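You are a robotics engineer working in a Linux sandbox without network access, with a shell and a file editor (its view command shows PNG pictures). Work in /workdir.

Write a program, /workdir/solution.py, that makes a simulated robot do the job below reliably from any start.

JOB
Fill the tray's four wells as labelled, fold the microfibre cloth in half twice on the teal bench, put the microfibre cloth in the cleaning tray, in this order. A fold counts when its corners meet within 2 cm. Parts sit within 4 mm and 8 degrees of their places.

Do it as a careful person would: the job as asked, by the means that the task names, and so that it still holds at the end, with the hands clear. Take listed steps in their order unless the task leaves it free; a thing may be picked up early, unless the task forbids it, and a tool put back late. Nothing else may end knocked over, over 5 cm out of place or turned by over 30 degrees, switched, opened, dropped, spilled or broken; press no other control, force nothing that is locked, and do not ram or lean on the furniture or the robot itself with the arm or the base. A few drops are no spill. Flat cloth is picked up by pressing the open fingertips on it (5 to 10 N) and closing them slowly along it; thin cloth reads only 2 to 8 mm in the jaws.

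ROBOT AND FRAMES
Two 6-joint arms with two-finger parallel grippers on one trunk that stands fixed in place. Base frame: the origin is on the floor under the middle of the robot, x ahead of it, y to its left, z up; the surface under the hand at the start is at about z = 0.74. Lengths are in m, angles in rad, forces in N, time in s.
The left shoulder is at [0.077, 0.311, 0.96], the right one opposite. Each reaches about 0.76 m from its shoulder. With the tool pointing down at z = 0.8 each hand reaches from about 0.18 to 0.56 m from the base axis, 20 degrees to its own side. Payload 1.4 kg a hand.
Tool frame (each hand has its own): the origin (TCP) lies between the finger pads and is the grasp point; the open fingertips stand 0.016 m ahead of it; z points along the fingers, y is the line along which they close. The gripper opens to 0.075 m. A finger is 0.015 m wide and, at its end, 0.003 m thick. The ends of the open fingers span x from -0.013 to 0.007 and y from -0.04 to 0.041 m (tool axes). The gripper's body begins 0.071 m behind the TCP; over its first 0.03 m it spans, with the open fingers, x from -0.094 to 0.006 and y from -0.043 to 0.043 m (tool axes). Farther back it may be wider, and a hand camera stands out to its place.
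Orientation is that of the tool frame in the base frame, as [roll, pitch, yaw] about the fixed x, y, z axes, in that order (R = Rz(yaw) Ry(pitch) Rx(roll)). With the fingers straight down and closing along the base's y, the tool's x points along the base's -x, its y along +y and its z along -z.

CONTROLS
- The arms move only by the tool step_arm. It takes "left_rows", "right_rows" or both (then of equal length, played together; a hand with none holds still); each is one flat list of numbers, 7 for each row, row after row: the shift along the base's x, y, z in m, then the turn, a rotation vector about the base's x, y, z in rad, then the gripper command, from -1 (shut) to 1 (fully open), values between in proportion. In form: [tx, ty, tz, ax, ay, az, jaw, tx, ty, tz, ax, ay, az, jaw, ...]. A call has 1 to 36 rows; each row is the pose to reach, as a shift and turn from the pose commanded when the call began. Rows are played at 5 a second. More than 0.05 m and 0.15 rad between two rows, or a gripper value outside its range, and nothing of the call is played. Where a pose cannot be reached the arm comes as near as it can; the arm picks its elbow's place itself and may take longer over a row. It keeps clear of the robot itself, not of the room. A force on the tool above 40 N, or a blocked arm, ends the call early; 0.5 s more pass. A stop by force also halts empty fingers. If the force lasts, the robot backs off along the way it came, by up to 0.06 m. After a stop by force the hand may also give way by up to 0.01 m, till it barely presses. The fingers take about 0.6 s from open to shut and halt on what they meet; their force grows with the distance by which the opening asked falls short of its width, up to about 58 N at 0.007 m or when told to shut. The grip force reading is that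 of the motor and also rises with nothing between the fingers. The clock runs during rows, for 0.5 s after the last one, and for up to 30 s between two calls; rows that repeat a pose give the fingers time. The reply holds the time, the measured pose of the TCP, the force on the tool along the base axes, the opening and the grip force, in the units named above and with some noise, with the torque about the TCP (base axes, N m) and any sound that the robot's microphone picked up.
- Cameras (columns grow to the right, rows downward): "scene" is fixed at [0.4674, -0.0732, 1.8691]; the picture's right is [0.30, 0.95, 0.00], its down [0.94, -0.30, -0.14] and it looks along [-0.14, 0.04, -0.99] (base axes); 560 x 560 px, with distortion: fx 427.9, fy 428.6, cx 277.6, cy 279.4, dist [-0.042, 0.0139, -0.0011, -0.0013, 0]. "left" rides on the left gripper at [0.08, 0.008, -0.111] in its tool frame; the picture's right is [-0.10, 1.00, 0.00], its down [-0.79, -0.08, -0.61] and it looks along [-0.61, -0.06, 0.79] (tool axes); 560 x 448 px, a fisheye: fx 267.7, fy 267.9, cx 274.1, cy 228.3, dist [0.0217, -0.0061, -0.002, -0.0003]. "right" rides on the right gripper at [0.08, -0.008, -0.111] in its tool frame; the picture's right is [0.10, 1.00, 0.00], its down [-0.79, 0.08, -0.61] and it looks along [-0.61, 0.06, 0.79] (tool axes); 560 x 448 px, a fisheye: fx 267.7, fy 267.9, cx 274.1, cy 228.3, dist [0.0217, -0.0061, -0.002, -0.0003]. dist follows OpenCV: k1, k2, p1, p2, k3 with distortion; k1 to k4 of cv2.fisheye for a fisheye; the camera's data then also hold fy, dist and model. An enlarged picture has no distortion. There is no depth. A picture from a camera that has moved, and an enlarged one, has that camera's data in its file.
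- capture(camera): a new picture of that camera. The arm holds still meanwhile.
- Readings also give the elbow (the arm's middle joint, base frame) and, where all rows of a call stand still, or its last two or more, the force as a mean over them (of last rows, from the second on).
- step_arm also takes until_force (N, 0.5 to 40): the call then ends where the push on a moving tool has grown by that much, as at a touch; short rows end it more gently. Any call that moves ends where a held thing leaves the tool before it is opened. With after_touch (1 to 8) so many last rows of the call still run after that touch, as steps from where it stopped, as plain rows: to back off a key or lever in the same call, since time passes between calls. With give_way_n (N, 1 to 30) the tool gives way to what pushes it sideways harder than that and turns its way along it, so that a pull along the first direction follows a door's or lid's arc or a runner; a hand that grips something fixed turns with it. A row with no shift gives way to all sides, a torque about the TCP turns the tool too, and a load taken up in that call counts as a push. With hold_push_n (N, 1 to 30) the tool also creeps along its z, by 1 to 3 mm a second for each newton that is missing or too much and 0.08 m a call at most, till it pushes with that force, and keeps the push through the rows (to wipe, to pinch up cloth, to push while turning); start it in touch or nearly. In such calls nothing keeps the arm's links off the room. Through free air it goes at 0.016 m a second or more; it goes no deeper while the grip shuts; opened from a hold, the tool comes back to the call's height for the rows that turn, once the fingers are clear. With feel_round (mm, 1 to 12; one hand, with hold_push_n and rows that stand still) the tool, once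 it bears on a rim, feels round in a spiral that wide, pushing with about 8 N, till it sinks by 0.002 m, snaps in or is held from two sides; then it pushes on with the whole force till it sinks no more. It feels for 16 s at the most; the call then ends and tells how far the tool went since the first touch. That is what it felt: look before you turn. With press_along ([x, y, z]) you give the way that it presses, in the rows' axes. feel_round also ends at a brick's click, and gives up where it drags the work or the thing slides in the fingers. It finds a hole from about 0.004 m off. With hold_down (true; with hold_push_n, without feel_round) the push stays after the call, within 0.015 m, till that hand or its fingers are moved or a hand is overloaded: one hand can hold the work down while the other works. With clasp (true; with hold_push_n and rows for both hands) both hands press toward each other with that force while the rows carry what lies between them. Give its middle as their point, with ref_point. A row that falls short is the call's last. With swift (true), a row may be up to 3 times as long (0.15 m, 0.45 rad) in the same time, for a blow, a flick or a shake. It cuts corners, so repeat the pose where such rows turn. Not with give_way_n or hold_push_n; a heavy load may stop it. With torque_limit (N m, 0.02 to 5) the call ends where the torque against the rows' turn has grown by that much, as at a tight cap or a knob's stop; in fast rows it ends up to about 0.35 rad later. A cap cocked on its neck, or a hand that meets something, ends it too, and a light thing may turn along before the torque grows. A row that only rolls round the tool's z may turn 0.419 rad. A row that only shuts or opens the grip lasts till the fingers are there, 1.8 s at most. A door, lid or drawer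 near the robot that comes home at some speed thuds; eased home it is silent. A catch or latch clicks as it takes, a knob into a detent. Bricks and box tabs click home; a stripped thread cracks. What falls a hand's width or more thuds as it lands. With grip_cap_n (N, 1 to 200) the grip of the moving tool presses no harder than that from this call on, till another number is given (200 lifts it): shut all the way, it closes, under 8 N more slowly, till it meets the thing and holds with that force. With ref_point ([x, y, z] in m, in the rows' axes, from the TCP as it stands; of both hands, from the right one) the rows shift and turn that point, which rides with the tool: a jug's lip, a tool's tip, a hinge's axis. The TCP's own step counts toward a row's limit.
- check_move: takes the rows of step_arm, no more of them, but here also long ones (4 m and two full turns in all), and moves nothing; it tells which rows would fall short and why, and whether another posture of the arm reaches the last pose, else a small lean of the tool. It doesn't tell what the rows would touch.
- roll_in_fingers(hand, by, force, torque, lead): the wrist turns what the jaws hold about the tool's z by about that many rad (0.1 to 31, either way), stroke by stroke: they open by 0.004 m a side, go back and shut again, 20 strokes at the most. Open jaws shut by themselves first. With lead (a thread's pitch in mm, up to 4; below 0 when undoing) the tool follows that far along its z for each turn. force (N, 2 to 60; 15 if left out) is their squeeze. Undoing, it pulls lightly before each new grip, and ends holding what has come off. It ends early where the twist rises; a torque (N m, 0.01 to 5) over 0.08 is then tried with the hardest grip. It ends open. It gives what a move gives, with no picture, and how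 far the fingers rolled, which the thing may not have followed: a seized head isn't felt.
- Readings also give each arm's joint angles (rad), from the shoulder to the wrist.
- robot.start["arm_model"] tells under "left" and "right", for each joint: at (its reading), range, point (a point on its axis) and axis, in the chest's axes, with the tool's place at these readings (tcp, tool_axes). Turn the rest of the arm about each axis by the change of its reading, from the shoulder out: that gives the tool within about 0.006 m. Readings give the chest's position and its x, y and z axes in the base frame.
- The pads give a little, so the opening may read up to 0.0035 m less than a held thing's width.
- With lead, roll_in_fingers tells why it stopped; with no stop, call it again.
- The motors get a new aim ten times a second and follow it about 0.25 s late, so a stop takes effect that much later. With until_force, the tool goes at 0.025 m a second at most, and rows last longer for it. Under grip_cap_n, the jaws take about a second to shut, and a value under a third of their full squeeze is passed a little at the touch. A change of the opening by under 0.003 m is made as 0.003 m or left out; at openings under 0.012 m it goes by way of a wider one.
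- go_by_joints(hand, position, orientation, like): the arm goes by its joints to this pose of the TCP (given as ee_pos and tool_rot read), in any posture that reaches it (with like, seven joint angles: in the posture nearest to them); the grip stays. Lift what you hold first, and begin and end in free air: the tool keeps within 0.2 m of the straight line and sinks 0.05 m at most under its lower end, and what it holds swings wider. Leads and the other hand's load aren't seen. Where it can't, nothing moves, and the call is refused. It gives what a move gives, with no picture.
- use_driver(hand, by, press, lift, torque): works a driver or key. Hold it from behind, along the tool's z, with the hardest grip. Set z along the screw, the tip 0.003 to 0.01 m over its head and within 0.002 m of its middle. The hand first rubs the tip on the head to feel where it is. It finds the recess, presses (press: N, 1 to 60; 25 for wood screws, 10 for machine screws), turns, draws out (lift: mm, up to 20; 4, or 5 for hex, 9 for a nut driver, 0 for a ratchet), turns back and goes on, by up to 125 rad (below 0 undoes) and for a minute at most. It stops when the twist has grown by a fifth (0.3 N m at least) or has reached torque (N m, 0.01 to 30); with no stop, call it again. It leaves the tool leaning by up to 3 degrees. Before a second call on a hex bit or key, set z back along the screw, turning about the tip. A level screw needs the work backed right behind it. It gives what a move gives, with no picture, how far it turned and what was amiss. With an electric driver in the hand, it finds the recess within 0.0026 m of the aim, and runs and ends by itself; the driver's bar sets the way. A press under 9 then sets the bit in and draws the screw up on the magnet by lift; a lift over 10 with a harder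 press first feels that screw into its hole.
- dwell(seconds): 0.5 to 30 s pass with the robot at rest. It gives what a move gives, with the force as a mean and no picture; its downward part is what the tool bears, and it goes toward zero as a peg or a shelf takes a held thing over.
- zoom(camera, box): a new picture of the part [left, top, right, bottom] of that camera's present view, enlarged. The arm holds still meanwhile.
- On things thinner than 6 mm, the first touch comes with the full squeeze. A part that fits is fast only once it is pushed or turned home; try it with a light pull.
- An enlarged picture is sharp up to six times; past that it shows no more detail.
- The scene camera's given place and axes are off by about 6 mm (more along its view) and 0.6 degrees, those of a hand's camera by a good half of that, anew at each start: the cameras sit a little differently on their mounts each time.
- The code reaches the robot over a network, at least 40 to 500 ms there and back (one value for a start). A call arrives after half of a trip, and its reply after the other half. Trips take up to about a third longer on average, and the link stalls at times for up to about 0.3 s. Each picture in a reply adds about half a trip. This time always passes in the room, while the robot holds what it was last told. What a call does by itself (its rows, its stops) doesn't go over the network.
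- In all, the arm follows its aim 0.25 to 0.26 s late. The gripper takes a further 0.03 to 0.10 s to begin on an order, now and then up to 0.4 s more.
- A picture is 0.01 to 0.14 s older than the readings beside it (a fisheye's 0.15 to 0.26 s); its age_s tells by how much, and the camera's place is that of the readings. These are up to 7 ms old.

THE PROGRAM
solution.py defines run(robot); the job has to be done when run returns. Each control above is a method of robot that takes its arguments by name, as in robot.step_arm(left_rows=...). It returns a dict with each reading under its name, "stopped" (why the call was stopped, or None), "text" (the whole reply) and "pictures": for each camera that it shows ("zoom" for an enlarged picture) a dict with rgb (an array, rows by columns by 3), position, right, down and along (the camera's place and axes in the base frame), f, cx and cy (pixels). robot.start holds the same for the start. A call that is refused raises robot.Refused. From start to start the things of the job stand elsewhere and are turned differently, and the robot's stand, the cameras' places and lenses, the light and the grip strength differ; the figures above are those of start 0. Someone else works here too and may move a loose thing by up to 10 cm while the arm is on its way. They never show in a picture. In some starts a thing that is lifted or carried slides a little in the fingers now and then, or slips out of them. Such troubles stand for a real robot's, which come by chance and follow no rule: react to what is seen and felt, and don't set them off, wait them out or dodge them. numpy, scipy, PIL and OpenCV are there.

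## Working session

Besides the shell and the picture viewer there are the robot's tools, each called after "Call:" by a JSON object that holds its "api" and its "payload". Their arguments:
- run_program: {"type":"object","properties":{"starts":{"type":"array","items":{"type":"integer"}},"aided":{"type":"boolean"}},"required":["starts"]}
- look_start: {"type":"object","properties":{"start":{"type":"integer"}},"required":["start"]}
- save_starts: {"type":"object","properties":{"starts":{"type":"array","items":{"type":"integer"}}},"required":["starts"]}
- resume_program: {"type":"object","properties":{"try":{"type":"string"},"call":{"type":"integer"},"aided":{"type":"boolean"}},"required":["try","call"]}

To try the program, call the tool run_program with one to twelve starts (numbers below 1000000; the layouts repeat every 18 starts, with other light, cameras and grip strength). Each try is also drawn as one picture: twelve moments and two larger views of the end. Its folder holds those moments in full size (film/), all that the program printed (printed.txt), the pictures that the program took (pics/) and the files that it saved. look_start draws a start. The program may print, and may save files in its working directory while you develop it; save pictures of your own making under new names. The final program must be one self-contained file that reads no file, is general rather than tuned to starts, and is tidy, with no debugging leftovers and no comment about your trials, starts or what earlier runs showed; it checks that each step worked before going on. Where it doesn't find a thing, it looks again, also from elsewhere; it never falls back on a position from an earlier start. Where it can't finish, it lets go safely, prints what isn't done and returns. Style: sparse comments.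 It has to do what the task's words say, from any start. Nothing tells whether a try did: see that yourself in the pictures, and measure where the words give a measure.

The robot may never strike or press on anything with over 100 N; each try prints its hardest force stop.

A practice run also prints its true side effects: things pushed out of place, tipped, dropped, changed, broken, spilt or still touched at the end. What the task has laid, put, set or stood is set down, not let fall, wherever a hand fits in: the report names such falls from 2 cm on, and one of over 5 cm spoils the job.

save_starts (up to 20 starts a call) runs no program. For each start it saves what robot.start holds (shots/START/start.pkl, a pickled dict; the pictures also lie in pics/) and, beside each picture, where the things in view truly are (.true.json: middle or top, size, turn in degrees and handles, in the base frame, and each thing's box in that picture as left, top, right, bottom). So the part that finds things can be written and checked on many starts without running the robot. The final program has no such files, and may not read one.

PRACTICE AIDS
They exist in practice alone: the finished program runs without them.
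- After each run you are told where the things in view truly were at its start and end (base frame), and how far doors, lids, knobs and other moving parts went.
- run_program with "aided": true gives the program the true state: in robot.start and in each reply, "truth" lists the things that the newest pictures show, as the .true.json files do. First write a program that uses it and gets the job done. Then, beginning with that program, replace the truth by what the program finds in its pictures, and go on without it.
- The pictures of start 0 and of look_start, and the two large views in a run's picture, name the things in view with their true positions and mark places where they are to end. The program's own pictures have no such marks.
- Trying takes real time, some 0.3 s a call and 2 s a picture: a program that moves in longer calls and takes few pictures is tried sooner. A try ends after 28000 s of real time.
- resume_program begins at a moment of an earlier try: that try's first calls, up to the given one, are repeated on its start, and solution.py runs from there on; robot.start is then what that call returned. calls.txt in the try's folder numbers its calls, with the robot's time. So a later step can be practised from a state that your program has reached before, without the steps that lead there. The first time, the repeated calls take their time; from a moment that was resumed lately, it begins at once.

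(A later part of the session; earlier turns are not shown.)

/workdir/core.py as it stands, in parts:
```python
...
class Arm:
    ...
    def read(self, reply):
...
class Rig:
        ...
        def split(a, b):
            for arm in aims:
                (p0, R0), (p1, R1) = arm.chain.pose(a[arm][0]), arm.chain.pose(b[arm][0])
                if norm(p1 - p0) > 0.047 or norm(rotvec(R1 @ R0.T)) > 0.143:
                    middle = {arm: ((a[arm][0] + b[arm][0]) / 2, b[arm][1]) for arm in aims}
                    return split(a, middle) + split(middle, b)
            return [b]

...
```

Call:
{"api": "run_program", "payload": {"starts": [400,401,402,406], "aided": true}}

```text
start 400: the program ran to its end; ended at 604 s after 327 calls; force stops 0; side effects: none; picture: runs/165_start400/film.png
truly, at the start (base frame, m): air blower middle [0.396, 0.413, 0.792], turned -144.0 degrees; screen cleaner middle [0.246, 0.412, 0.794], turned 70.0 degrees; dust brush middle [0.322, 0.306, 0.781], turned 153.0 degrees; swab tube middle [0.263, 0.275, 0.779], turned -58.0 degrees; microfibre cloth middle [0.447, 0.114, 0.742], its own corners [[0.288, 0.27, 0.741], [0.288, -0.043, 0.741], [0.607, -0.039, 0.741], [0.604, 0.266, 0.741]], 98% lying open; teal bench top [0.498, -0.225, 0.74], turned -90.0 degrees; tray top [0.313, -0.215, 0.744], turned -90.0 degrees; cleaning tray middle [0.35, -0.215, 0.754], turned -90.0 degrees
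truly, at the end (base frame, m): air blower middle [0.459, -0.143, 0.796], turned 110.0 degrees; screen cleaner middle [0.459, -0.2, 0.798], turned -85.0 degrees; dust brush middle [0.46, -0.253, 0.785], turned 28.0 degrees; swab tube middle [0.46, -0.295, 0.783], turned -134.0 degrees; microfibre cloth middle [0.306, -0.206, 0.75], its own corners [[0.258, -0.116, 0.758], [0.253, -0.12, 0.757], [0.25, -0.122, 0.757], [0.255, -0.122, 0.745]], 22% lying open; teal bench top [0.498, -0.225, 0.74], turned -90.0 degrees; tray top [0.313, -0.215, 0.744], turned -90.0 degrees; bridge bar middle [0.214, -0.615, 0.745], turned -90.0 degrees; thumb nut middle [0.27, -0.615, 0.747], turned 0.0 degrees; white phone middle [0.283, -0.49, 0.745], turned -90.0 degrees; thumb nut middle [0.328, -0.615, 0.747], turned 0.0 degrees; pressure plate middle [0.283, -0.74, 0.748], turned -90.0 degrees; green pad middle [0.423, -0.45, 0.744], turned 0.0 degrees; red pad middle [0.423, -0.78, 0.744], turned 0.0 degrees
The job is done.

start 401: the program ran to its end; ended at 898 s after 473 calls; force stops 0; side effects: none; picture: runs/165_start401/film.png
truly, at the start (base frame, m): air blower middle [0.613, 0.305, 0.792], turned -54.0 degrees; screen cleaner middle [0.427, 0.417, 0.794], turned 116.0 degrees; dust brush middle [0.452, 0.228, 0.781], turned 15.0 degrees; swab tube middle [0.479, 0.302, 0.779], turned -125.0 degrees; microfibre cloth middle [0.51, 0.041, 0.742], its own corners [[0.321, 0.159, 0.741], [0.388, -0.146, 0.741], [0.699, -0.074, 0.741], [0.63, 0.223, 0.741]], 99% lying open; teal bench top [0.598, -0.275, 0.74], turned -90.0 degrees; tray top [0.413, -0.265, 0.744], turned -90.0 degrees; cleaning tray middle [0.45, -0.265, 0.754], turned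 -90.0 degrees
truly, at the end (base frame, m): air blower middle [0.578, -0.27, 0.796], turned -146.0 degrees; screen cleaner middle [0.579, -0.325, 0.798], turned -5.0 degrees; dust brush middle [0.581, -0.378, 0.785], turned -73.0 degrees; swab tube middle [0.581, -0.42, 0.783], turned 148.0 degrees; microfibre cloth middle [0.419, -0.338, 0.751], its own corners [[0.375, -0.245, 0.769], [0.369, -0.246, 0.767], [0.366, -0.273, 0.751], [0.357, -0.257, 0.745]], 24% lying open; teal bench top [0.598, -0.275, 0.74], turned -90.0 degrees; tray top [0.433, -0.345, 0.744], turned -88.0 degrees; bridge bar middle [0.314, -0.665, 0.745], turned -90.0 degrees; thumb nut middle [0.37, -0.665, 0.747], turned 0.0 degrees; white phone middle [0.383, -0.54, 0.745], turned -90.0 degrees; thumb nut middle [0.428, -0.665, 0.747], turned 0.0 degrees; pressure plate middle [0.383, -0.79, 0.748], turned -90.0 degrees
Trying again: the tray is no longer where it was.
The job is done.

start 402: the program ran to its end; ended at 767 s after 382 calls; force stops 0; side effects: none; picture: runs/165_start402/film.png
truly, at the start (base frame, m): air blower middle [0.38, 0.306, 0.792], turned -129.0 degrees; screen cleaner middle [0.459, 0.304, 0.794], turned 128.0 degrees; dust brush middle [0.71, 0.327, 0.781], turned -9.0 degrees; swab tube middle [0.42, 0.187, 0.779], turned -81.0 degrees; microfibre cloth middle [0.552, 0.0, 0.742], its own corners [[0.376, 0.137, 0.741], [0.412, -0.174, 0.741], [0.728, -0.134, 0.741], [0.69, 0.169, 0.741]], 99% lying open; teal bench top [0.648, -0.325, 0.74], turned -90.0 degrees; tray top [0.463, -0.315, 0.744], turned -90.0 degrees; cleaning tray middle [0.5, -0.315, 0.754], turned -90.0 degrees
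truly, at the end (base frame, m): air blower middle [0.608, -0.242, 0.796], turned 143.0 degrees; screen cleaner middle [0.608, -0.3, 0.798], turned 38.0 degrees; dust brush middle [0.609, -0.352, 0.785], turned -97.0 degrees; swab tube middle [0.608, -0.395, 0.783], turned -141.0 degrees; microfibre cloth middle [0.457, -0.31, 0.751], its own corners [[0.422, -0.216, 0.761], [0.405, -0.225, 0.753], [0.396, -0.244, 0.75], [0.42, -0.216, 0.759]], 23% lying open; teal bench top [0.648, -0.325, 0.74], turned -90.0 degrees; tray top [0.462, -0.315, 0.744], turned -90.0 degrees; bridge bar middle [0.364, -0.715, 0.745], turned -90.0 degrees; white phone middle [0.433, -0.59, 0.745], turned -90.0 degrees; thumb nut middle [0.42, -0.715, 0.747], turned 0.0 degrees
The job is done.

start 406: the program ran to its end; ended at 657 s after 379 calls; force stops 0; side effects: none; picture: runs/165_start406/film.png
truly, at the start (base frame, m): air blower middle [0.205, 0.399, 0.792], turned -126.0 degrees; screen cleaner middle [0.426, 0.351, 0.794], turned -79.0 degrees; dust brush middle [0.328, 0.337, 0.781], turned 8.0 degrees; swab tube middle [0.248, 0.232, 0.779], turned -112.0 degrees; microfibre cloth middle [0.441, 0.057, 0.742], its own corners [[0.249, 0.17, 0.741], [0.324, -0.133, 0.741], [0.633, -0.053, 0.741], [0.557, 0.242, 0.741]], 99% lying open; teal bench top [0.498, -0.275, 0.74], turned -90.0 degrees; tray top [0.313, -0.265, 0.744], turned -90.0 degrees; cleaning tray middle [0.35, -0.265, 0.754], turned -90.0 degrees
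truly, at the end (base frame, m): air blower middle [0.459, -0.193, 0.796], turned 69.0 degrees; screen cleaner middle [0.459, -0.25, 0.798], turned 178.0 degrees; dust brush middle [0.46, -0.302, 0.785], turned -89.0 degrees; swab tube middle [0.509, -0.33, 0.752], turned 80.0 degrees; microfibre cloth middle [0.441, 0.057, 0.742], its own corners [[0.249, 0.17, 0.741], [0.324, -0.133, 0.741], [0.633, -0.053, 0.741], [0.557, 0.242, 0.741]], 99% lying open; tray top [0.313, -0.265, 0.744], turned -90.0 degrees; bridge bar middle [0.214, -0.665, 0.745], turned -90.0 degrees; white phone middle [0.283, -0.54, 0.745], turned -90.0 degrees; thumb nut middle [0.27, -0.665, 0.747], turned 0.0 degrees; thumb nut middle [0.328, -0.665, 0.747], turned 0.0 degrees; pressure plate middle [0.283, -0.79, 0.748], turned -90.0 degrees; green pad middle [0.423, -0.5, 0.744], turned 0.0 degrees
Trying again: no hand can take the swab tube.
Trying again: no hand can take the swab tube.
Trying again: no hand can take the swab tube.
Trying again: no hand can take the swab tube.
Trying again: no hand can take the swab tube.
Trying again: no hand can take the swab tube.
Stopped: not in its well: swab tube. Not done: filling the wells, the first fold, the second fold, putting the cloth in the tray, the last check of the wells.
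```

```bash
cd /workdir; for s in 400 401 402; do echo "=== $s"; sed -n '/^DONE filling/,$p' runs/165_start$s/dev.txt | grep -v "CHECKPOINT\|^lift" | cut -c1-170; done; echo; grep -v "^      \|CHECKPOINT" runs/165_start406/dev.txt | cut -c1-170 | head -16
```

```text
=== 400
DONE filling the wells t 394.4 call 231
sheet [448. 108.] [317. 311.   2.  98.] folds 0 max 444 pairs 315 319 along [-158 -159  160  157] across [ 156 -156 -155  155] up [1 1 1 1] mid [447 107]
pinched 3.6 3.2
sheet [476.  80.] [316. 140. -23.  45.] folds 1 max 319 pairs  3  2 along [-160  157  160 -157] across [-3  4  3 -4] up [1 1 2 3] mid [502 144]
DONE the first fold t 469.0 call 255
strip [476.  80.] [140. 316.  67.  45.] folds 1 max 319 pairs  3  2 along [-1  2  1 -2] across [ 160 -157 -160  157] up [1 1 2 3] mid [502 144]
pinched 4.3 aim 0.0
arch sep 284 crest 2.2 apex 0 high 30 clear 22
level off -0.6 chord 270 open 2.5
strip [374.  74.] [140. 157.  99.  23.] folds 2 max 24 pairs 24  2 along [-4  3  3 -2] across [-9 -3 -3 15] up [1 1 3 1] mid [438 152]
DONE the second fold t 551.7 call 296
packet [374.  73.] [157. 139.  11.  23.] folds 2 max 24 pairs 24  2 along [  9   3   3 -15] across [-4  2  2 -1] up [1 1 3 1] mid [438 152]
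extent [-30. 207.] [154. 370.]
took 7.2
packet [ 304. -208.] [158. 128.  77.  21.] folds 2 max 14 pairs 14  3 along [ 5  0 -3 -2] across [-3  1  3 -1] up [18 17 17  5] mid [ 254 -120]
extent [-85. -82.] [ 75. 101.]
DONE putting the cloth in the tray t 601.7 call 321
DONE the last check of the wells t 601.7 call 327
=== 401
DONE filling the wells t 650.2 call 362
sheet [511.  41.] [317. 309.  13.  98.] folds 0 max 444 pairs 315 319 along [-158 -159  160  157] across [ 157 -156 -153  152] up [1 1 1 1] mid [509  41]
sheet [459.  41.] [318. 312.  13.  99.] folds 0 max 448 pairs 316 318 along [-159 -159  160  158] across [ 155 -152 -160  157] up [1 1 1 1] mid [458  40]
   [390 step_arm t=707.8] ['stopped in row 15 (left hand): the held thing left the tool; the commanded pose is now the measured one']
pinched 3.1 3.2
sheet [472.  46.] [316. 139. -22.  45.] folds 1 max 316 pairs  3  2 along [-158  158  158 -158] across [-3  4  6 -6] up [1 1 3 3] mid [498 110]
DONE the first fold t 751.7 call 402
strip [472.  46.] [139. 316.  68.  45.] folds 1 max 316 pairs  3  2 along [-2  3  4 -5] across [ 158 -158 -158  158] up [1 1 3 3] mid [498 110]
pinched 4.3 aim 0.0
arch sep 284 crest 0.6 apex 0 high 28 clear 15
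level off -1.1 chord 270 open 2.4
strip [371.  69.] [136. 164. 101.  24.] folds 2 max 31 pairs 31 13 along [-8  0  6  2] across [-14  -7   4  16] up [1 1 4 1] mid [430 152]
DONE the second fold t 837.7 call 442
packet [372.  69.] [163. 136.  13.  23.] folds 2 max 31 pairs 31 13 along [ 13   7  -4 -16] across [-8  0  6  2] up [1 1 4 1] mid [430 152]
extent [-143.  335.] [ 44. 503.]
took 3.6
packet [ 413. -337.] [145. 135.  73.  22.] folds 2 max 34 pairs 32 31 along [ 12  10 -17  -4] across [-5  0 -4  9] up [29 27 11  5] mid [ 367 -255]
extent [-100.  -86.] [68. 99.]
DONE putting the cloth in the tray t 894.2 call 467
DONE the last check of the wells t 894.2 call 473
=== 402
DONE filling the wells t 501.4 call 270
sheet [551.  -1.] [317. 309.   7.  98.] folds 0 max 444 pairs 315 318 along [-158 -159  159  158] across [ 158 -156 -154  152] up [1 1 1 1] mid [552   0]
sheet [459.  -2.] [318. 314.   7.  99.] folds 0 max 448 pairs 316 319 along [-158 -160  160  158] across [ 157 -153 -160  157] up [0 1 1 1] mid [460  -1]
pinched 3.4 3.4
sheet [469.  45.] [313. 142. -24.  45.] folds 1 max 317 pairs  3  3 along [-159  158  158 -157] across [-3  2  4 -4] up [1 1 3 3] mid [498 109]
DONE the first fold t 612.9 call 311
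strip [469.  45.] [142. 313.  66.  45.] folds 1 max 317 pairs  3  3 along [-1  0  2 -2] across [ 159 -158 -158  157] up [1 1 3 3] mid [498 109]
pinched 4.6 aim 0.0
arch sep 284 crest 0.2 apex -1 high 31 clear 24
level off -0.2 chord 266 open 2.7
strip [383.  77.] [142. 155.  97.  24.] folds 2 max 22 pairs 10  3 along [-5  5  7 -8] across [-11   6   7  -2] up [3 4 5 1] mid [440 164]
DONE the second fold t 701.3 call 351
packet [383.  75.] [155. 141.   9.  24.] folds 2 max 22 pairs 10  3 along [11 -6 -7  2] across [-5  5  8 -8] up [3 4 5 1] mid [440 164]
extent [-169.  310.] [ 13. 484.]
took 3.4
packet [ 464. -309.] [148. 131.  73.  21.] folds 2 max 39 pairs  2 21 along [ 12  -1 -22  12] across [-8  6  9 -6] up [21 13 10 19] mid [ 411 -225]
extent [-81. -78.] [ 90. 100.]
DONE putting the cloth in the tray t 761.1 call 376
DONE the last check of the wells t 761.1 call 382

found 1.84 1.65 1.92 1.79
== swab tube [249 231 779] [0. 0. 1.] true [248 232 779] tilt 0 t 44.8
picked swab tube right open 16.9 grip 27.2 seat [ 9.6 -0.4 52.2] [-18.2  -0.5 -54.3]
settled [5.8 0.3 4.5] tilt [-10.9   1. ] q [0.72 0.48] seat [ 3.   1.4 57. ]
settled [ 3.  -0.1  3.8] tilt [-9.9  0.7] q [0.71 0.56] seat [-4.7  2.3 57. ]
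settled [ 4.6 -0.1  3.2] tilt [-10.2   0.8] q [0.75 0.59] seat [-4.8  2.4 57.3]
settled [ 4.3 -0.4  4.9] tilt [-10.4   0.7] q [0.74 0.6 ] seat [-4.7  2.3 56.8]
bottom [ -3.5  -0.1 -11.5] tilt [ 0.3 -0.2] [-2.  -0.5 15.7]
  seen [ -3.7   0.1 -12. ] tilt [ 1.  -0.3] [0.77 0.45] true [ 456 -346  807] tilt 9
stowed False [0. 0. 0.] [ 0.24 -0.07] true [ 501 -338  765] tilt 115
seat [-4.4  2.4 57.3] [ -9.7  -1.6 -56.4]
found 1.47 1.84 1.96 1.84
== swab tube [ 500 -343  753] [0.99 0.16 0.  ] true [ 501 -338  765] tilt 115 t 154.0
TROUBLE no hand can take the swab tube
found 1.50 1.85 1.96 1.86
== swab tube [ 500 -343  753] [0.99 0.16 0.  ] true [ 501 -338  765] tilt 115 t 154.0
```

```bash
cd /workdir && python - <<'EOF'
import glob,re,numpy as np
for r in sorted(glob.glob('runs/15[5-9]_*')+glob.glob('runs/16[0-2]_*')):
    try: L=open(r+'/dev.txt').read().split('\n')
    except: continue
    hang=[l for l in L if l.startswith('hang')]; end=[l for l in L if l.startswith('END')]; lev=[l for l in L if l.startswith('level')]; ar=[l for l in L if l.startswith('arch')]
    if not hang or not end: continue
    m=re.search(r'max +(\d+) pairs.*along \[([^]]*)\] across \[([^]]*)\] up \[([^]]*)\]',end[-1])
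    a,c=(np.array(m.group(k).split(),int) for k in (2,3))
    h=re.search(r'hang (\[\[.*\]\])',hang[-1])
    if not h: print(r,hang[-1][:100]); continue
    H=np.array(eval(h.group(1)))
    t=re.search(r'true \[([^]]*)\]',lev[-1]) if lev else None
    s=re.search(r'sep (\d+)',ar[-1]) if ar else None
    print(r[5:8],r[-3:],'sep',s and s.group(1),'lev30,21',t and np.array(t.group(1).split(),float).astype(int),'x3021',H[0,[3,0,2,1]],'z',H[2,[3,0,2,1]],'| max',m.group(1),'al',a[[3,0,2,1]]-a[1],'ac',c[[3,0,2,1]]-c[1])
EOF
```

```text
155 343 sep 245 lev30,21 [-112 -115  118  119] x3021 [-32 -31  83  69] z [-143 -149 -117 -126] | max 11 al [-6  1  5  0] ac [-3  2 -6  0]
155 348 sep 169 lev30,21 [-60 -69  77  73] x3021 [-26 -16  39  27] z [-153 -165  -64  -65] | max 99 al [80 83 13  0] ac [-59 -29   4   0]
155 350 sep 284 lev30,21 [-131 -134  133  133] x3021 [-29 -26  40  23] z [-148 -149 -115 -130] | max 12 al [-9 -7 -4  0] ac [-6  4  5  0]
155 354 sep 274 lev30,21 [-122 -124  136  134] x3021 [-25  -9  29   7] z [-151 -158 -122 -125] | max 25 al [-18   4   2   0] ac [11 -2  3  0]
157 360 sep 271 lev30,21 [-124 -127  132  130] x3021 [-17 -12  60  35] z [-147 -153 -122 -130] | max 20 al [-19  -4  -1   0] ac [-4  6  2  0]
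157 361 sep 284 lev30,21 [-123 -126  133  133] x3021 [-25 -22  50  49] z [-151 -152 -108 -120] | max 15 al [-1  5 -4  0] ac [-14  -2   0   0]
157 362 sep 272 lev30,21 [-115 -118  143  142] x3021 [-22 -21  35  18] z [-134 -137 -133 -146] | max 42 al [-38 -33  -9   0] ac [19 21  4  0]
157 364 sep 272 lev30,21 [-126 -128  136  134] x3021 [-14  -4  50  21] z [-148 -154 -120 -127] | max 24 al [-20   4   0   0] ac [ 1 -5  4  0]
157 365 sep 273 lev30,21 [-128 -133  113  118] x3021 [-27  -6  49  41] z [-157 -153  -92 -115] | max 35 al [ 11  21 -12   0] ac [ 3 -4  9  0]
157 366 sep 278 lev30,21 [-133 -137  130  129] x3021 [-20 -18  62  57] z [-138 -154 -119 -123] | max 17 al [-13   1   0   0] ac [11  1  0  0]
157 368 sep 266 lev30,21 [-79 -82 126 126] x3021 [-14 -10  75  53] z [-152 -156 -110 -128] | max 25 al [-1 11 -6  0] ac [-15 -14   5   0]
157 369 sep 275 lev30,21 [-132 -138  136  133] x3021 [-24 -16  43  -2] z [-142 -153 -122 -123] | max 30 al [-26   0   2   0] ac [-13 -10  -1   0]
157 371 sep 284 lev30,21 [-132 -135  131  132] x3021 [-15 -12  50  44] z [-154 -150 -102 -120] | max 18 al [-3  9 -6  0] ac [-10  -6   4   0]
158 378 sep 278 lev30,21 [-128 -131  132  131] x3021 [-25 -21  65  42] z [-149 -151 -108 -123] | max 13 al [-5  5 -1  0] ac [-11  -7   1   0]
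158 379 sep 270 lev30,21 [-122 -130  133  123] x3021 [-23 -11  32  33] z [-141 -155 -120 -126] | max 39 al [ 1 21 22  0] ac [-38 -30  -4   0]
158 382 sep 281 lev30,21 [-130 -134  123  127] x3021 [-18  -4  53  48] z [-144 -153 -127 -127] | max 18 al [-13   0   2   0] ac [ -6  -4 -15   0]
158 383 sep 274 lev30,21 [-130 -131  131  130] x3021 [-16   4  49  20] z [-148 -154 -122 -130] | max 19 al [-13   6  -2   0] ac [ 1 -6  0  0]
158 384 sep 268 lev30,21 [-125 -127  134  132] x3021 [-19   3  50  50] z [-140 -152 -121 -124] | max 28 al [-21   2   6   0] ac [ 4 -2 -6  0]
158 385 sep 251 lev30,21 [-110 -111  116  116] x3021 [-38 -20  38  10] z [-149 -149 -114 -117] | max 53 al [11 36  1  0] ac [-16 -39   2   0]
158 386 sep 276 lev30,21 [-130 -132  132  132] x3021 [-25 -22  64  36] z [-150 -152 -110 -126] | max 9 al [-5  3 -5  0] ac [-7 -3  2  0]
158 387 sep 271 lev30,21 [-126 -132  127  123] x3021 [-23  -2  40  28] z [-141 -151 -106 -108] | max 35 al [ 6 26  8  0] ac [-17 -24  -2   0]
158 388 sep 271 lev30,21 [-125 -128  131  130] x3021 [-17   1  65  55] z [-146 -156 -116 -123] | max 27 al [-19   6   1   0] ac [ 0 -8  0  0]
158 392 sep 270 lev30,21 [-131 -136  125  123] x3021 [-33 -13  53  52] z [-152 -155  -90  -96] | max 18 al [10 18  4  0] ac [4 6 2 0]
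162 355 sep 258 lev30,21 [-115 -121  139  137] x3021 [-35 -38  28  15] z [-138 -136 -107 -109] | max 16 al [-9  1  3  0] ac [ 5 16 -1  0]
162 356 sep 283 lev30,21 [-126 -130  132  133] x3021 [-5 -1 63 32] z [-152 -148 -110 -128] | max 12 al [-3 -2 -7  0] ac [-6  6  3  0]
162 357 sep 273 lev30,21 [-128 -131  119  122] x3021 [-18  -5  35  36] z [-156 -156  -92 -110] | max 43 al [ 14  20 -10   0] ac [-35 -27   2   0]
162 397 sep 284 lev30,21 [-133 -137  132  131] x3021 [-26  -2  38  27] z [-151 -152 -114 -118] | max 16 al [-10   6  -1   0] ac [-7 -3  1  0]
162 398 sep 274 lev30,21 [-129 -132  131  137] x3021 [-20   1  35  36] z [-143 -140 -107 -126] | max 35 al [-34 -26 -12   0] ac [9 7 8 0]
162 399 sep 282 lev30,21 [-128 -131  134  133] x3021 [-22 -15  60  34] z [-142 -143 -113 -125] | max 19 al [-19 -16  -5   0] ac [-2 11  3  0]
```

```bash
cd /workdir && ls && wc -l src/*.py final.py && cat build.sh && cat solution.py
```

```text
__pycache__
build.sh
core.py
core_old.py
d2.py
dev.py
dry.py
ed.py
exp.py
exp2.py
exp3.py
exp4.py
exp5.py
exp6.py
final.py
harness.py
mont.py
pic.py
pics
prof.py
runs
shots
show.sh
sol_a.py
sol_keep.py
solution.py
src
src_bak156
src_bak160
src_bak163
start0
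sum.sh
t1.py
t10.py
t11.py
t12.py
t2.py
t20.py
t21.py
t22.py
t23.py
t24.py
t3.py
t4.py
t5.py
t6.py
t7.py
t8.py
t9.py
tmp
vis.py
zm.sh
   144 src/10_base.py
   192 src/20_cam.py
   465 src/30_arm.py
   155 src/40_fit.py
   153 src/45_things.py
   114 src/50_room.py
   423 src/55_wells.py
    87 src/60_sheet.py
   583 src/70_fold.py
    32 src/80_run.py
  2326 final.py
  4674 total
#!/bin/bash
cd /workdir
join() { for f in "$@"; do sed -e :a -e '/^\n*$/{$d;N;ba' -e '}' $f | sed '/./,$!d'; echo; echo; done; }
(join src/10_base.py; echo "from harness import say,save,checkpoint,truth,dump,cloth_truth,corners,rel,tell,Spy,traceback"; join src/[2-8]*.py) > core.py
join src/[1-8]*.py | grep -v '#dev$' | sed -e :a -e '/^\n*$/{$d;N;ba' -e '}' > final.py
import sys; sys.path.insert(0,'/workdir')
from core import *
```

```bash
cd /workdir && cat src/55_wells.py
```

```text
# ---------------------------------------------------------------- filling the wells

DIP = 0.0016


def align(a, b):
    """The smallest rotation that takes direction a to b."""
    axis = np.cross(a, b)
    return rot(unit(axis) * np.arctan2(norm(axis), a @ b))


def backed(pose, height=0.895, least=0.03):
    """A pose drawn back along the fingers, and up, to a height."""
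    p, R, jaw = pose
    way = unit(UP - 1.5 * R[:, 2])
    return p + way * max(height - p[2], least) / way[2], R, jaw


def reaches(arm, poses, spare=0.005):
    q = None
    for p, R, _ in poses:
        q = arm.joints(p + spare * unit(p - arm.shoulder), R, q)
        if q is None:
            return False
    return True


def withdraw(rig, arm):
    """Back a hand away along its fingers."""
    pose = arm.state()
    try:
        rig.play({arm: line(pose, backed(pose), 0.015)}, rest=0)
    except OutOfReach:
        rig.rise(arm)


def awkwardness(arm, pose):
    yaw, tilt = yaw_tilt(pose[1])
    return 0.3 * abs(wrap(yaw - bearing(pose[0] - arm.shoulder))) + abs(tilt - 0.2)


class Hold:
    """A thing in a hand, as it is or as it will be."""

    def __init__(self, room, arm, thing, pose):
        self.room, self.rig, self.arm, self.thing = room, room.rig, arm, thing
        self.take_seat(*pose[:2])

    def take_seat(self, p, R):
        self.foot, self.axis = (self.thing.foot - p) @ R, self.thing.axis @ R

    def pose_for(self, foot, R):
        return foot - R @ self.foot, R, 0.0

    def upright(self, R):
        return align(R @ self.axis, UP) @ R

    def depth(self):
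        """How deep the foot can go into a well with the fingertips clear of the rim."""
        return min(Tray.DEPTH, norm(self.foot) - TIP - 0.005)

    def near(self, foot, R):
        """The pose for the foot's place, leaning out as far as the reach needs."""
        out = unit(at(foot - self.arm.shoulder, 0))
        poses = [self.pose_for(foot, rot(lean * np.cross(out, UP)) @ R) for lean in np.arange(0, 0.16, 0.03)]
        return next((pose for pose in poses if reaches(self.arm, [pose])), poses[0])

    def clearance(self, poses):
        """How far the hand and the thing stay from all else on a way."""
        skin = self.foot + self.thing.shape.points[::2] @ align(UP, self.axis).T
        points = np.vstack([p + skin @ R.T for p, R, _ in poses])
        return min(self.room.hand_clearance([(p, R, self.thing.girth) for p, R, _ in poses], self.thing),
                   self.room.clearance(points, self.thing) if points[:, 2].min() > BENCH - 0.003 else -1.0)

    def endings(self, R, foot, standing, into, spare):
        """Poses that put the thing down at a place, standing or lying across the robot; the best first."""
        if standing:
            ends = [self.pose_for(foot, rot(yaw * UP) @ self.upright(R)) for yaw in np.arange(24) * np.pi / 12]
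        else:
            turns_ = [rot((yaw - bearing(R @ self.axis)) * UP) @ R for yaw in np.pi + np.arange(-3, 4) * np.pi / 12]
            ends = [self.pose_for(foot + self.thing.girth / 2 * UP - self.thing.hold * T @ self.axis, T) for T in turns_]
        rated = []
        for p, T, _ in ends:
            opened = p, T, self.thing.girth + 0.008
            if reaches(self.arm, [opened, backed(opened)], 0.005 + 3 * spare):
                room = self.room.hand_clearance([opened] + line(opened, backed(opened), 0.02), self.thing)
                if room > 0.001:
                    blind = into * abs(wrap(yaw_tilt(T)[0] - bearing(self.room.tray.R[:, 0])))
                    rated.append((awkwardness(self.arm, opened) + 0.4 * blind + 60 * max(0.015 - room, 0), (p, T, 0.0)))
        return sorted(rated, key=lambda entry: entry[0])

    def way(self, start, foot, standing=True, into=False, spare=0.0):
        """The lowest clear way from a pose to just over a place, with its cost, or None."""
        for cost, end in self.endings(start[1], foot - into * self.depth() * UP, standing, into, spare)[:3]:
            over = end[0] + (0.025 + into * self.depth()) * UP
            lead_in = [-0.07 * self.room.tray.R[:, 0], -0.07 * self.room.tray.R[:, 0], np.zeros(3)] if into else [np.zeros(3)] * 3
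            for height, lead in zip((0.048 if into else 0.042, 0.075, 0.125), lead_in):
                lifted = at(start[0], max(start[0][2], BENCH + height - (start[1] @ self.foot)[2]))
                high = at(over + lead, max(over[2], BENCH + height - (end[1] @ self.foot)[2]))
                if not reaches(self.arm, [(lifted, start[1], 0)]):
                    lifted = lifted - 0.025 * unit(at(lifted - self.arm.shoulder, 0))
                out = at(lifted - self.arm.shoulder, 0)
                keys = [(start[0], start[1], 0.0), (lifted, start[1], 0.0),
                        (lifted + unit(out) * np.clip(0.22 - norm(out), 0, 0.03), start[1], 0.0),
                        (high, *end[1:]), (over + lead, *end[1:]), (over, *end[1:])]
                path = route([key for key, before in zip(keys, [None] + keys)
                              if before is None or norm(key[0] - before[0]) > 0.001 or key[1] is not before[1]], step=0.02)
                if (self.clearance(path) > 0.001 + spare / 2 and self.clearance(path[2:-3] or path) > 0.009 + spare
                        and reaches(self.arm, path[::2] + path[-1:], 0.002 + spare)):
                    return cost + 2 * height, path
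        return None

    def holds(self):
        return 0.65 * self.thing.girth < self.arm.opening < self.thing.girth + 0.009

    def check(self, stop=None):
        if not self.holds():
            raise Trouble(f'the {self.thing.name} is not in the hand')
        if stop:
            raise Trouble(f'the hand was stopped: {stop}')

    def follow(self):
        p, R = self.arm.pose()
        self.thing.foot, self.thing.axis = p + R @ self.foot, R @ self.axis

    def inspect(self, also=np.zeros((0, 3)), slid=0.006, sunk=False):
        """See how the thing sits in the fingers; returns the picture."""
        self.check()
        self.follow()
        view = self.rig.look(self.arm, np.vstack([self.thing.bounds(0.012), also]))
        p, R = self.arm.pose()
        across = np.cross(R[:, 1], self.thing.axis)
        priors = np.vstack([shifts(0.005, across, self.thing.axis), shifts(0.0007, R[:, 1]), turns(0.1, R[:, 1]),
                            turns(0.015, across)])
        flat = 1 - (self.arm.opening + 0.0022) / self.thing.girth
        squash = np.eye(3) - flat * (flat > 0.08) * (np.outer(R[:, 1], R[:, 1]) - 0.5 * np.outer(across, across))

        def fits(span, least):
            spans = np.vstack([shifts(span / 2, across), shifts(span, self.thing.axis), turns(15 * span, R[:, 1])])
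            return self.thing.fit(view, spans, priors, p, sunk, squash, least)

        if not (fits(slid, (0.58, 0.15)) or fits(0.018, (0.58, 0.15))):
            self.thing.foot, self.thing.axis = self.slipped(view, sunk)
            say('slipped',np.round((self.thing.foot-p)@R*1e3)) #dev
            if not (fits(0.008, (0.42, 0.15)) or fits(0.008, (0.3, 0.66))):
                dump('inspect',view,self.thing,(p,R),self.arm.opening,sunk) #dev
                raise Trouble(f'the {self.thing.name} does not sit in the fingers')
        self.take_seat(p, R)
        return view

    def slipped(self, view, sunk):
        """The pose that the colours speak for, of all to which the thing can have slid or swung in the fingers."""
        thing, masks, (p, R), found = self.thing, colours(view.rgb), self.arm.pose(), []
        masks['red'] = masks['orange'] = masks['red'] | masks['orange']
        shape, slides = thing.shape.above(Tray.DEPTH + 0.003) if sunk else thing.shape, np.linspace(-0.04, 0.02, 21)
        for swing in np.linspace(-0.45, 0.45, 7):
            axis = rot(swing * R[:, 1]) @ thing.axis
            feet = p + rot(swing * R[:, 1]) @ (thing.foot - p) + slides[:, None] * axis
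            scores = shape.likeness(view, masks, feet, axis, blending=('green', 'black')) - 0.2 * abs(swing) - np.abs(slides)
            found.append((scores.max(), feet[scores.argmax()], axis))
        return max(found, key=lambda guess: guess[0])[1:]

    def carry(self, path):
        self.check(self.rig.play({self.arm: path}))
        self.follow()

    def release(self):
        arm = self.arm
        self.follow()
        self.rig.relax(arm)
        self.rig.grip({arm: arm.opening}, 1, 0, free=False)
        self.rig.grip({arm: self.thing.girth + 0.008}, 3, 2, free=False)
        withdraw(self.rig, arm)

    def set_down(self, foot, standing, look=True):
        arm = self.arm
        if look:
            self.inspect()
        R = self.upright(arm.pose()[1]) if standing else arm.pose()[1]
        if not standing:
            foot = at(self.thing.foot, foot[2] + self.thing.girth / 2)
        goal = self.near(foot + 0.004 * UP, R)
        self.check(self.rig.move(arm, *goal, step=0.008))
        self.rig.settle({arm: goal}, 0.002, 2)
        self.press(at(arm.pose()[0] + R @ self.foot, foot[2] - 0.001), R, -1.5 * UP)
        self.release()

    def put_back(self, spot):
        """Set the thing down where it came from, or else on what lies under it."""
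        self.follow()
        try:
            if self.room.tray.distance(self.thing.foot) < 0.012:
                self.carry(line(self.arm.state(), self.near(at(self.thing.foot, BENCH + 0.045), self.arm.pose()[1]), 0.006))
            for standing in (True, False):
                way = self.way(self.arm.state(), spot, standing)
                if way:
                    self.carry(way[1])
                    return self.set_down(spot, standing, look=False)
            self.set_down(at(self.thing.foot, BENCH + Tray.FLOOR), self.thing.axis[2] > 0.7, look=False)
        except Trouble:
            self.release()

    def sight_well(self, span):
        """The well's mouth, seen in one picture with the thing in the fingers."""
        tray = copy.copy(self.room.tray)
        view = self.inspect(tray.place(Tray.WELLS[[0, -1]] + [[0, -0.02, 0], [0, 0.03, 0]]), span)
        if not any(tray.fit(view, self.room.placed(), wide, 0.004) for wide in (span, 0.015)):
            raise Trouble('the tray is no longer where it was')
        self.room.set_tray(Tray(tray.p, bearing(tray.R[:, 0])))
        return tray.place(Tray.WELLS[self.thing.well])

    def leaning(self):
        """The hand's orientation with the thing leaning back, so that one side of its foot dips; and its heading."""
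        R = self.upright(self.arm.pose()[1])
        ahead = heading(yaw_tilt(R)[0])
        return rot(2 * DIP / self.thing.girth * np.cross(ahead, UP)) @ R, ahead

    def hover(self, mouth, within):
        R, ahead = self.leaning()
        goal = self.near(mouth + 0.005 * ahead + (DIP + 0.003) * UP, R)
        if norm(goal[0] - self.arm.pose()[0]) > 0.004:
            self.check(self.rig.move(self.arm, *goal, step=0.006))
        self.rig.settle({self.arm: goal}, within, 3)

    def press(self, foot, R, force):
        """Bring the foot toward a place, where it is to bear on what it meets with a force."""
        arm = self.arm
        aims = arm.aims(line(arm.state(), self.near(foot, R), 0.003, 0.03, 5))
        lead = arm.strain(force, self.foot)
        rows = [(aim + lead * min(1, (k + 1) / 3), jaw) for k, (aim, jaw) in enumerate(aims + aims[-1:] * 2)]
        self.check(self.rig.send({arm: rows}, free=False))
        self.follow()

    def slip_in(self, mouth):
        """Dip the foot's edge into the well, draw it to the wall and stand the thing up; tells whether it sank."""
        R, ahead = self.leaning()
        self.press(mouth + 0.0045 * ahead, R, -0.8 * UP)
        say('     ',np.round((self.thing.foot-mouth)*1e3,1),'tilt',np.round(np.degrees(self.thing.axis[:2]),1),np.round(self.arm.edge(),1)) #dev
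        if (self.thing.foot - mouth) @ ahead < -0.0015:
            return False
        for pull in (0.5, 1.2, 2.0):
            self.press(mouth - 0.001 * ahead - 0.002 * UP, R, -pull * ahead - (1 + pull) * UP)
            say('     ',np.round((self.thing.foot-mouth)*1e3,1),'tilt',np.round(np.degrees(self.thing.axis[:2]),1),np.round(self.arm.edge(),1)) #dev
            if (self.thing.foot - mouth) @ ahead < -0.009:
                return False
            if self.thing.foot[2] < mouth[2] - 0.0015:
                break
        self.press(at(mouth, min(self.thing.foot[2], mouth[2]) - 0.006), self.upright(R), -0.5 * ahead - 3 * UP)
        return self.thing.foot[2] < mouth[2] - 0.004 and norm((self.thing.foot - mouth)[:2]) < 0.011

    def sink(self, mouth):
        """Push the thing to the well's floor; tells whether it is seen to stand there."""
        goal = mouth - self.depth() * UP
        for push in (2, 5):
            self.press(goal, self.upright(self.arm.pose()[1]), -push * UP)
            if self.thing.foot[2] < goal[2] + 0.003:
                break
        say('bottom',np.round((self.thing.foot-mouth)*1e3,1),'tilt',np.round(np.degrees(self.thing.axis[:2]),1),self.arm.force) #dev
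        self.inspect(sunk=True)
        say('  seen',np.round((self.thing.foot-mouth)*1e3,1),'tilt',np.round(np.degrees(self.thing.axis[:2]),1),np.round(self.thing.quality,2),truth(self.rig,self.thing)) #dev
        return self.thing.foot[2] < mouth[2] - 0.011 and self.thing.axis[2] > 0.985

    def insert(self):
        rig, arm, thing = self.rig, self.arm, self.thing
        rig.look(arm)
        mouth = self.sight_well(0.008)
        for _ in range(6):
            self.hover(mouth, 0.002)
            mouth = self.sight_well(0.004)
            self.hover(mouth, 0.001)
            self.follow(); say('settled',np.round((self.thing.foot-mouth)*1e3,1),'tilt',np.round(np.degrees(self.thing.axis[:2]),1),'q',np.round(self.thing.quality,2),'seat',np.round(self.foot*1e3,1)) #dev
            if self.slip_in(mouth) and self.sink(mouth):
                break
            self.check(rig.move(arm, *self.near(at(thing.foot, mouth[2] + 0.014), arm.pose()[1]), step=0.006))
            mouth = self.sight_well(0.006)
        else:
            raise Trouble(f'the {thing.name} does not go into its well')
        self.release()
        thing.foot, thing.axis = mouth - Tray.DEPTH * UP, UP
        spans = np.vstack([shifts(0.004, X, Y), shifts(0.024, UP)])
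        view = rig.look(arm, thing.bounds(0.02))
        if thing.fit(view, spans, np.vstack([shifts(0.002, X, Y), shifts(0.01, UP)]), sunk=True):
            thing.stowed = thing.quality[0] > 0.5 and norm(thing.foot - mouth + Tray.DEPTH * UP) < 0.008
        say('stowed',thing.stowed,np.round((thing.foot - mouth + Tray.DEPTH * UP)*1e3,1),np.round(thing.quality,2),truth(rig,thing)) #dev


def grasps(room, arm, thing):
    """Poses that take a thing, each with its cost; the best first."""
    jaw, spot = 2 * thing.shape.widest + 0.018, thing.foot + thing.hold * thing.axis
    if thing.axis[2] > 0.9:
        yaws, tilts = bearing(spot - arm.shoulder) + np.arange(-7, 8) * np.pi / 12, np.arange(-0.25, 1.0, 0.15)
    else:
        yaws, tilts = bearing(thing.axis) + np.array([0, np.pi]), (-0.6, -0.3, 0.0, 0.3, 0.6, 0.82)
    rated = []
    for R in (tool(yaw, tilt) for yaw in yaws for tilt in tilts):
        p = spot + 0.003 * R[:, 0]
        if thing.axis[2] < 0.9:
            p = spot - toe(R) - (thing.girth / 2 - 0.002) * UP * min(1, 0.012 / (thing.girth / 2 - 0.002))
        pose, top = (p, R, jaw), (thing.foot + thing.shape.height * thing.axis - p) @ R
        palm = 1.0 if top[0] > 0.012 else top[2] + 0.0605
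        if palm > 0 and norm((p - arm.shoulder)[:2]) < 0.5 + 0.27 * abs(yaw_tilt(R)[1]):
            path = [pose] + line(pose, backed(pose), 0.02)
            gap = min(room.hand_clearance(path, thing), room.hand_clearance(path) + 0.012)
            if gap > 0.004:
                rated.append((awkwardness(arm, pose) + 60 * (max(0.018 - gap, 0) + max(0.004 - palm, 0)), pose))
    for cost, pose in sorted(rated, key=lambda entry: entry[0]):
        if reaches(arm, [pose, backed(pose)]):
            yield cost, pose


def plan_move(room, arm, thing, foot, standing=True, into=False, limit=np.inf):
    """A grasp from which the arm can bring the thing to a place, or None."""
    plans = []
    for tried, (cost, pose) in enumerate(grasps(room, arm, thing)):
        if cost > limit or tried > (6 if plans else 24):
            break
        way = Hold(room, arm, thing, pose).way(pose, foot, standing, into, 0.005)
        if way and cost + way[0] < limit:
            plans.append((cost + way[0], pose, way[1]))
    for _, pose, path in sorted(plans, key=lambda plan: plan[0])[:4]:
        near = [(p - 0.012 * unit(p * [1, 1, 0]), R, jaw) for p, R, jaw in (backed(pose), pose)]
        if reaches(arm, near, 0) and room.rig.allows(arm, near + path[1::len(path) // 20 + 1]):
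            return pose
    return None


def pick_up(room, arm, thing, pose):
    """Take a thing, with close looks on the way whether it is still where it was."""
    rig = room.rig

    def aim_again(span):
        middle, axis = thing.middle(), thing.axis
        view = rig.look(arm, thing.bounds(span + 0.005))
        if not thing.fit_at_rest(view, span):
            dump('rest',view,thing,span); say(thing.quality,truth(rig,thing)) #dev
            raise Trouble(f'the {thing.name} is no longer where it was')
        turn = align(axis, thing.axis)
        return thing.middle() + turn @ (pose[0] - middle), turn @ pose[1], pose[2]

    def go(goal, step):
        if rig.move(arm, *goal, step=step):
            raise Trouble(f'the hand was stopped on its way to the {thing.name}')

    rig.rise(arm, height=0.89)
    rig.swing({arm: backed(pose)})
    rig.look(arm)
    pose = aim_again(0.009)
    go(backed(pose, thing.bounds()[:, 2].max() - thing.shape.widest + 0.025), 0.02)
    pose = aim_again(0.005)
    rig.settle({arm: backed(pose, arm.pose()[0][2] - 0.001, 0)}, 0.002, 2)
    go(pose, 0.012)
    rig.settle({arm: pose}, 0.001, 3)
    stop = rig.grip({arm: 0.0}, 3, 5, free=False, grip_cap_n=thing.squeeze)
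    return Hold(room, arm, thing, arm.pose()), stop


def bring(room, arm, thing, pose, foot, standing=True, into=False):
    hold, origin = None, at(thing.middle(), BENCH)
    try:
        hold, stop = pick_up(room, arm, thing, pose)
        origin = at(thing.middle(), thing.foot[2] if thing.axis[2] > 0.9 else BENCH)
        say('picked',thing.name,arm.name,'open %.1f'%(arm.opening*1e3),'grip',arm.grip,'seat',np.round(hold.foot*1e3,1),np.round(np.degrees(hold.axis),1)) #dev
        hold.check(stop)
        way = hold.way(arm.state(), foot, standing, into)
        if way is None:
            raise Trouble(f'there is no free way for the {thing.name}')
        hold.carry(way[1])
        if into:
            checkpoint(hold,room.rig,'w%d'%thing.well) #dev
            hold.insert()
        else:
            hold.set_down(foot, standing)
        say('seat',np.round(hold.foot*1e3,1),np.round(np.degrees(hold.axis),1)) #dev
    except Trouble:
        if hold and hold.holds():
            hold.put_back(origin)
        else:
            room.rig.grip({arm: pose[2]}, free=False)
            withdraw(room.rig, arm)
        raise


def advance(room, thing):
    """Bring a thing into its well, or else to where the right hand can take it there."""
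    left, right = room.rig.arms
    well = room.tray.place(Tray.WELLS[thing.well])
    pose = plan_move(room, right, thing, well, into=True, limit=1.7 + 0.5 * thing.moves)
    if pose:
        return bring(room, right, thing, pose, well, into=True)
    spots = room.free_spots(thing)
    for standing in (True, False)[:1 + (thing.axis[2] < 0.9)]:
        for spot in spots:
            for arm in sorted(room.rig.arms, key=lambda arm: norm(thing.foot - arm.shoulder)):
                pose = plan_move(room, arm, thing, spot, standing)
                if pose:
                    thing.moves += 1
                    return bring(room, arm, thing, pose, spot, standing)
    raise OutOfReach(f'no hand can take the {thing.name}')


def fill_wells(room):
    rig = room.rig
    for _ in range(30):
        waiting = [thing for thing in room.things if not thing.stowed and thing.setbacks < 6]
        if not waiting:
            break
        rig.park(*rig.arms)
        room.find(waiting)
        thing = min(waiting, key=lambda thing: thing.setbacks // 2)
        say('==',thing.name,None if thing.foot is None else np.round(thing.middle()*1e3).astype(int),np.round(thing.axis,2),truth(rig,thing),'t',rig.robot.t); checkpoint(room,rig,'s%d'%_) #dev
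        try:
            if thing.foot is None:
                raise Trouble(f'the {thing.name} is not to be seen')
            if not thing.stowed:
                advance(room, thing)
        except Trouble as trouble:
            print(f'Trying again: {trouble}.')
            say('TROUBLE',trouble) #dev
            thing.setbacks += 1
            room.find_tray()
    missing = [thing.name for thing in room.things if not thing.stowed]
    if missing:
        raise Trouble('not in its well: ' + ', '.join(missing))
```

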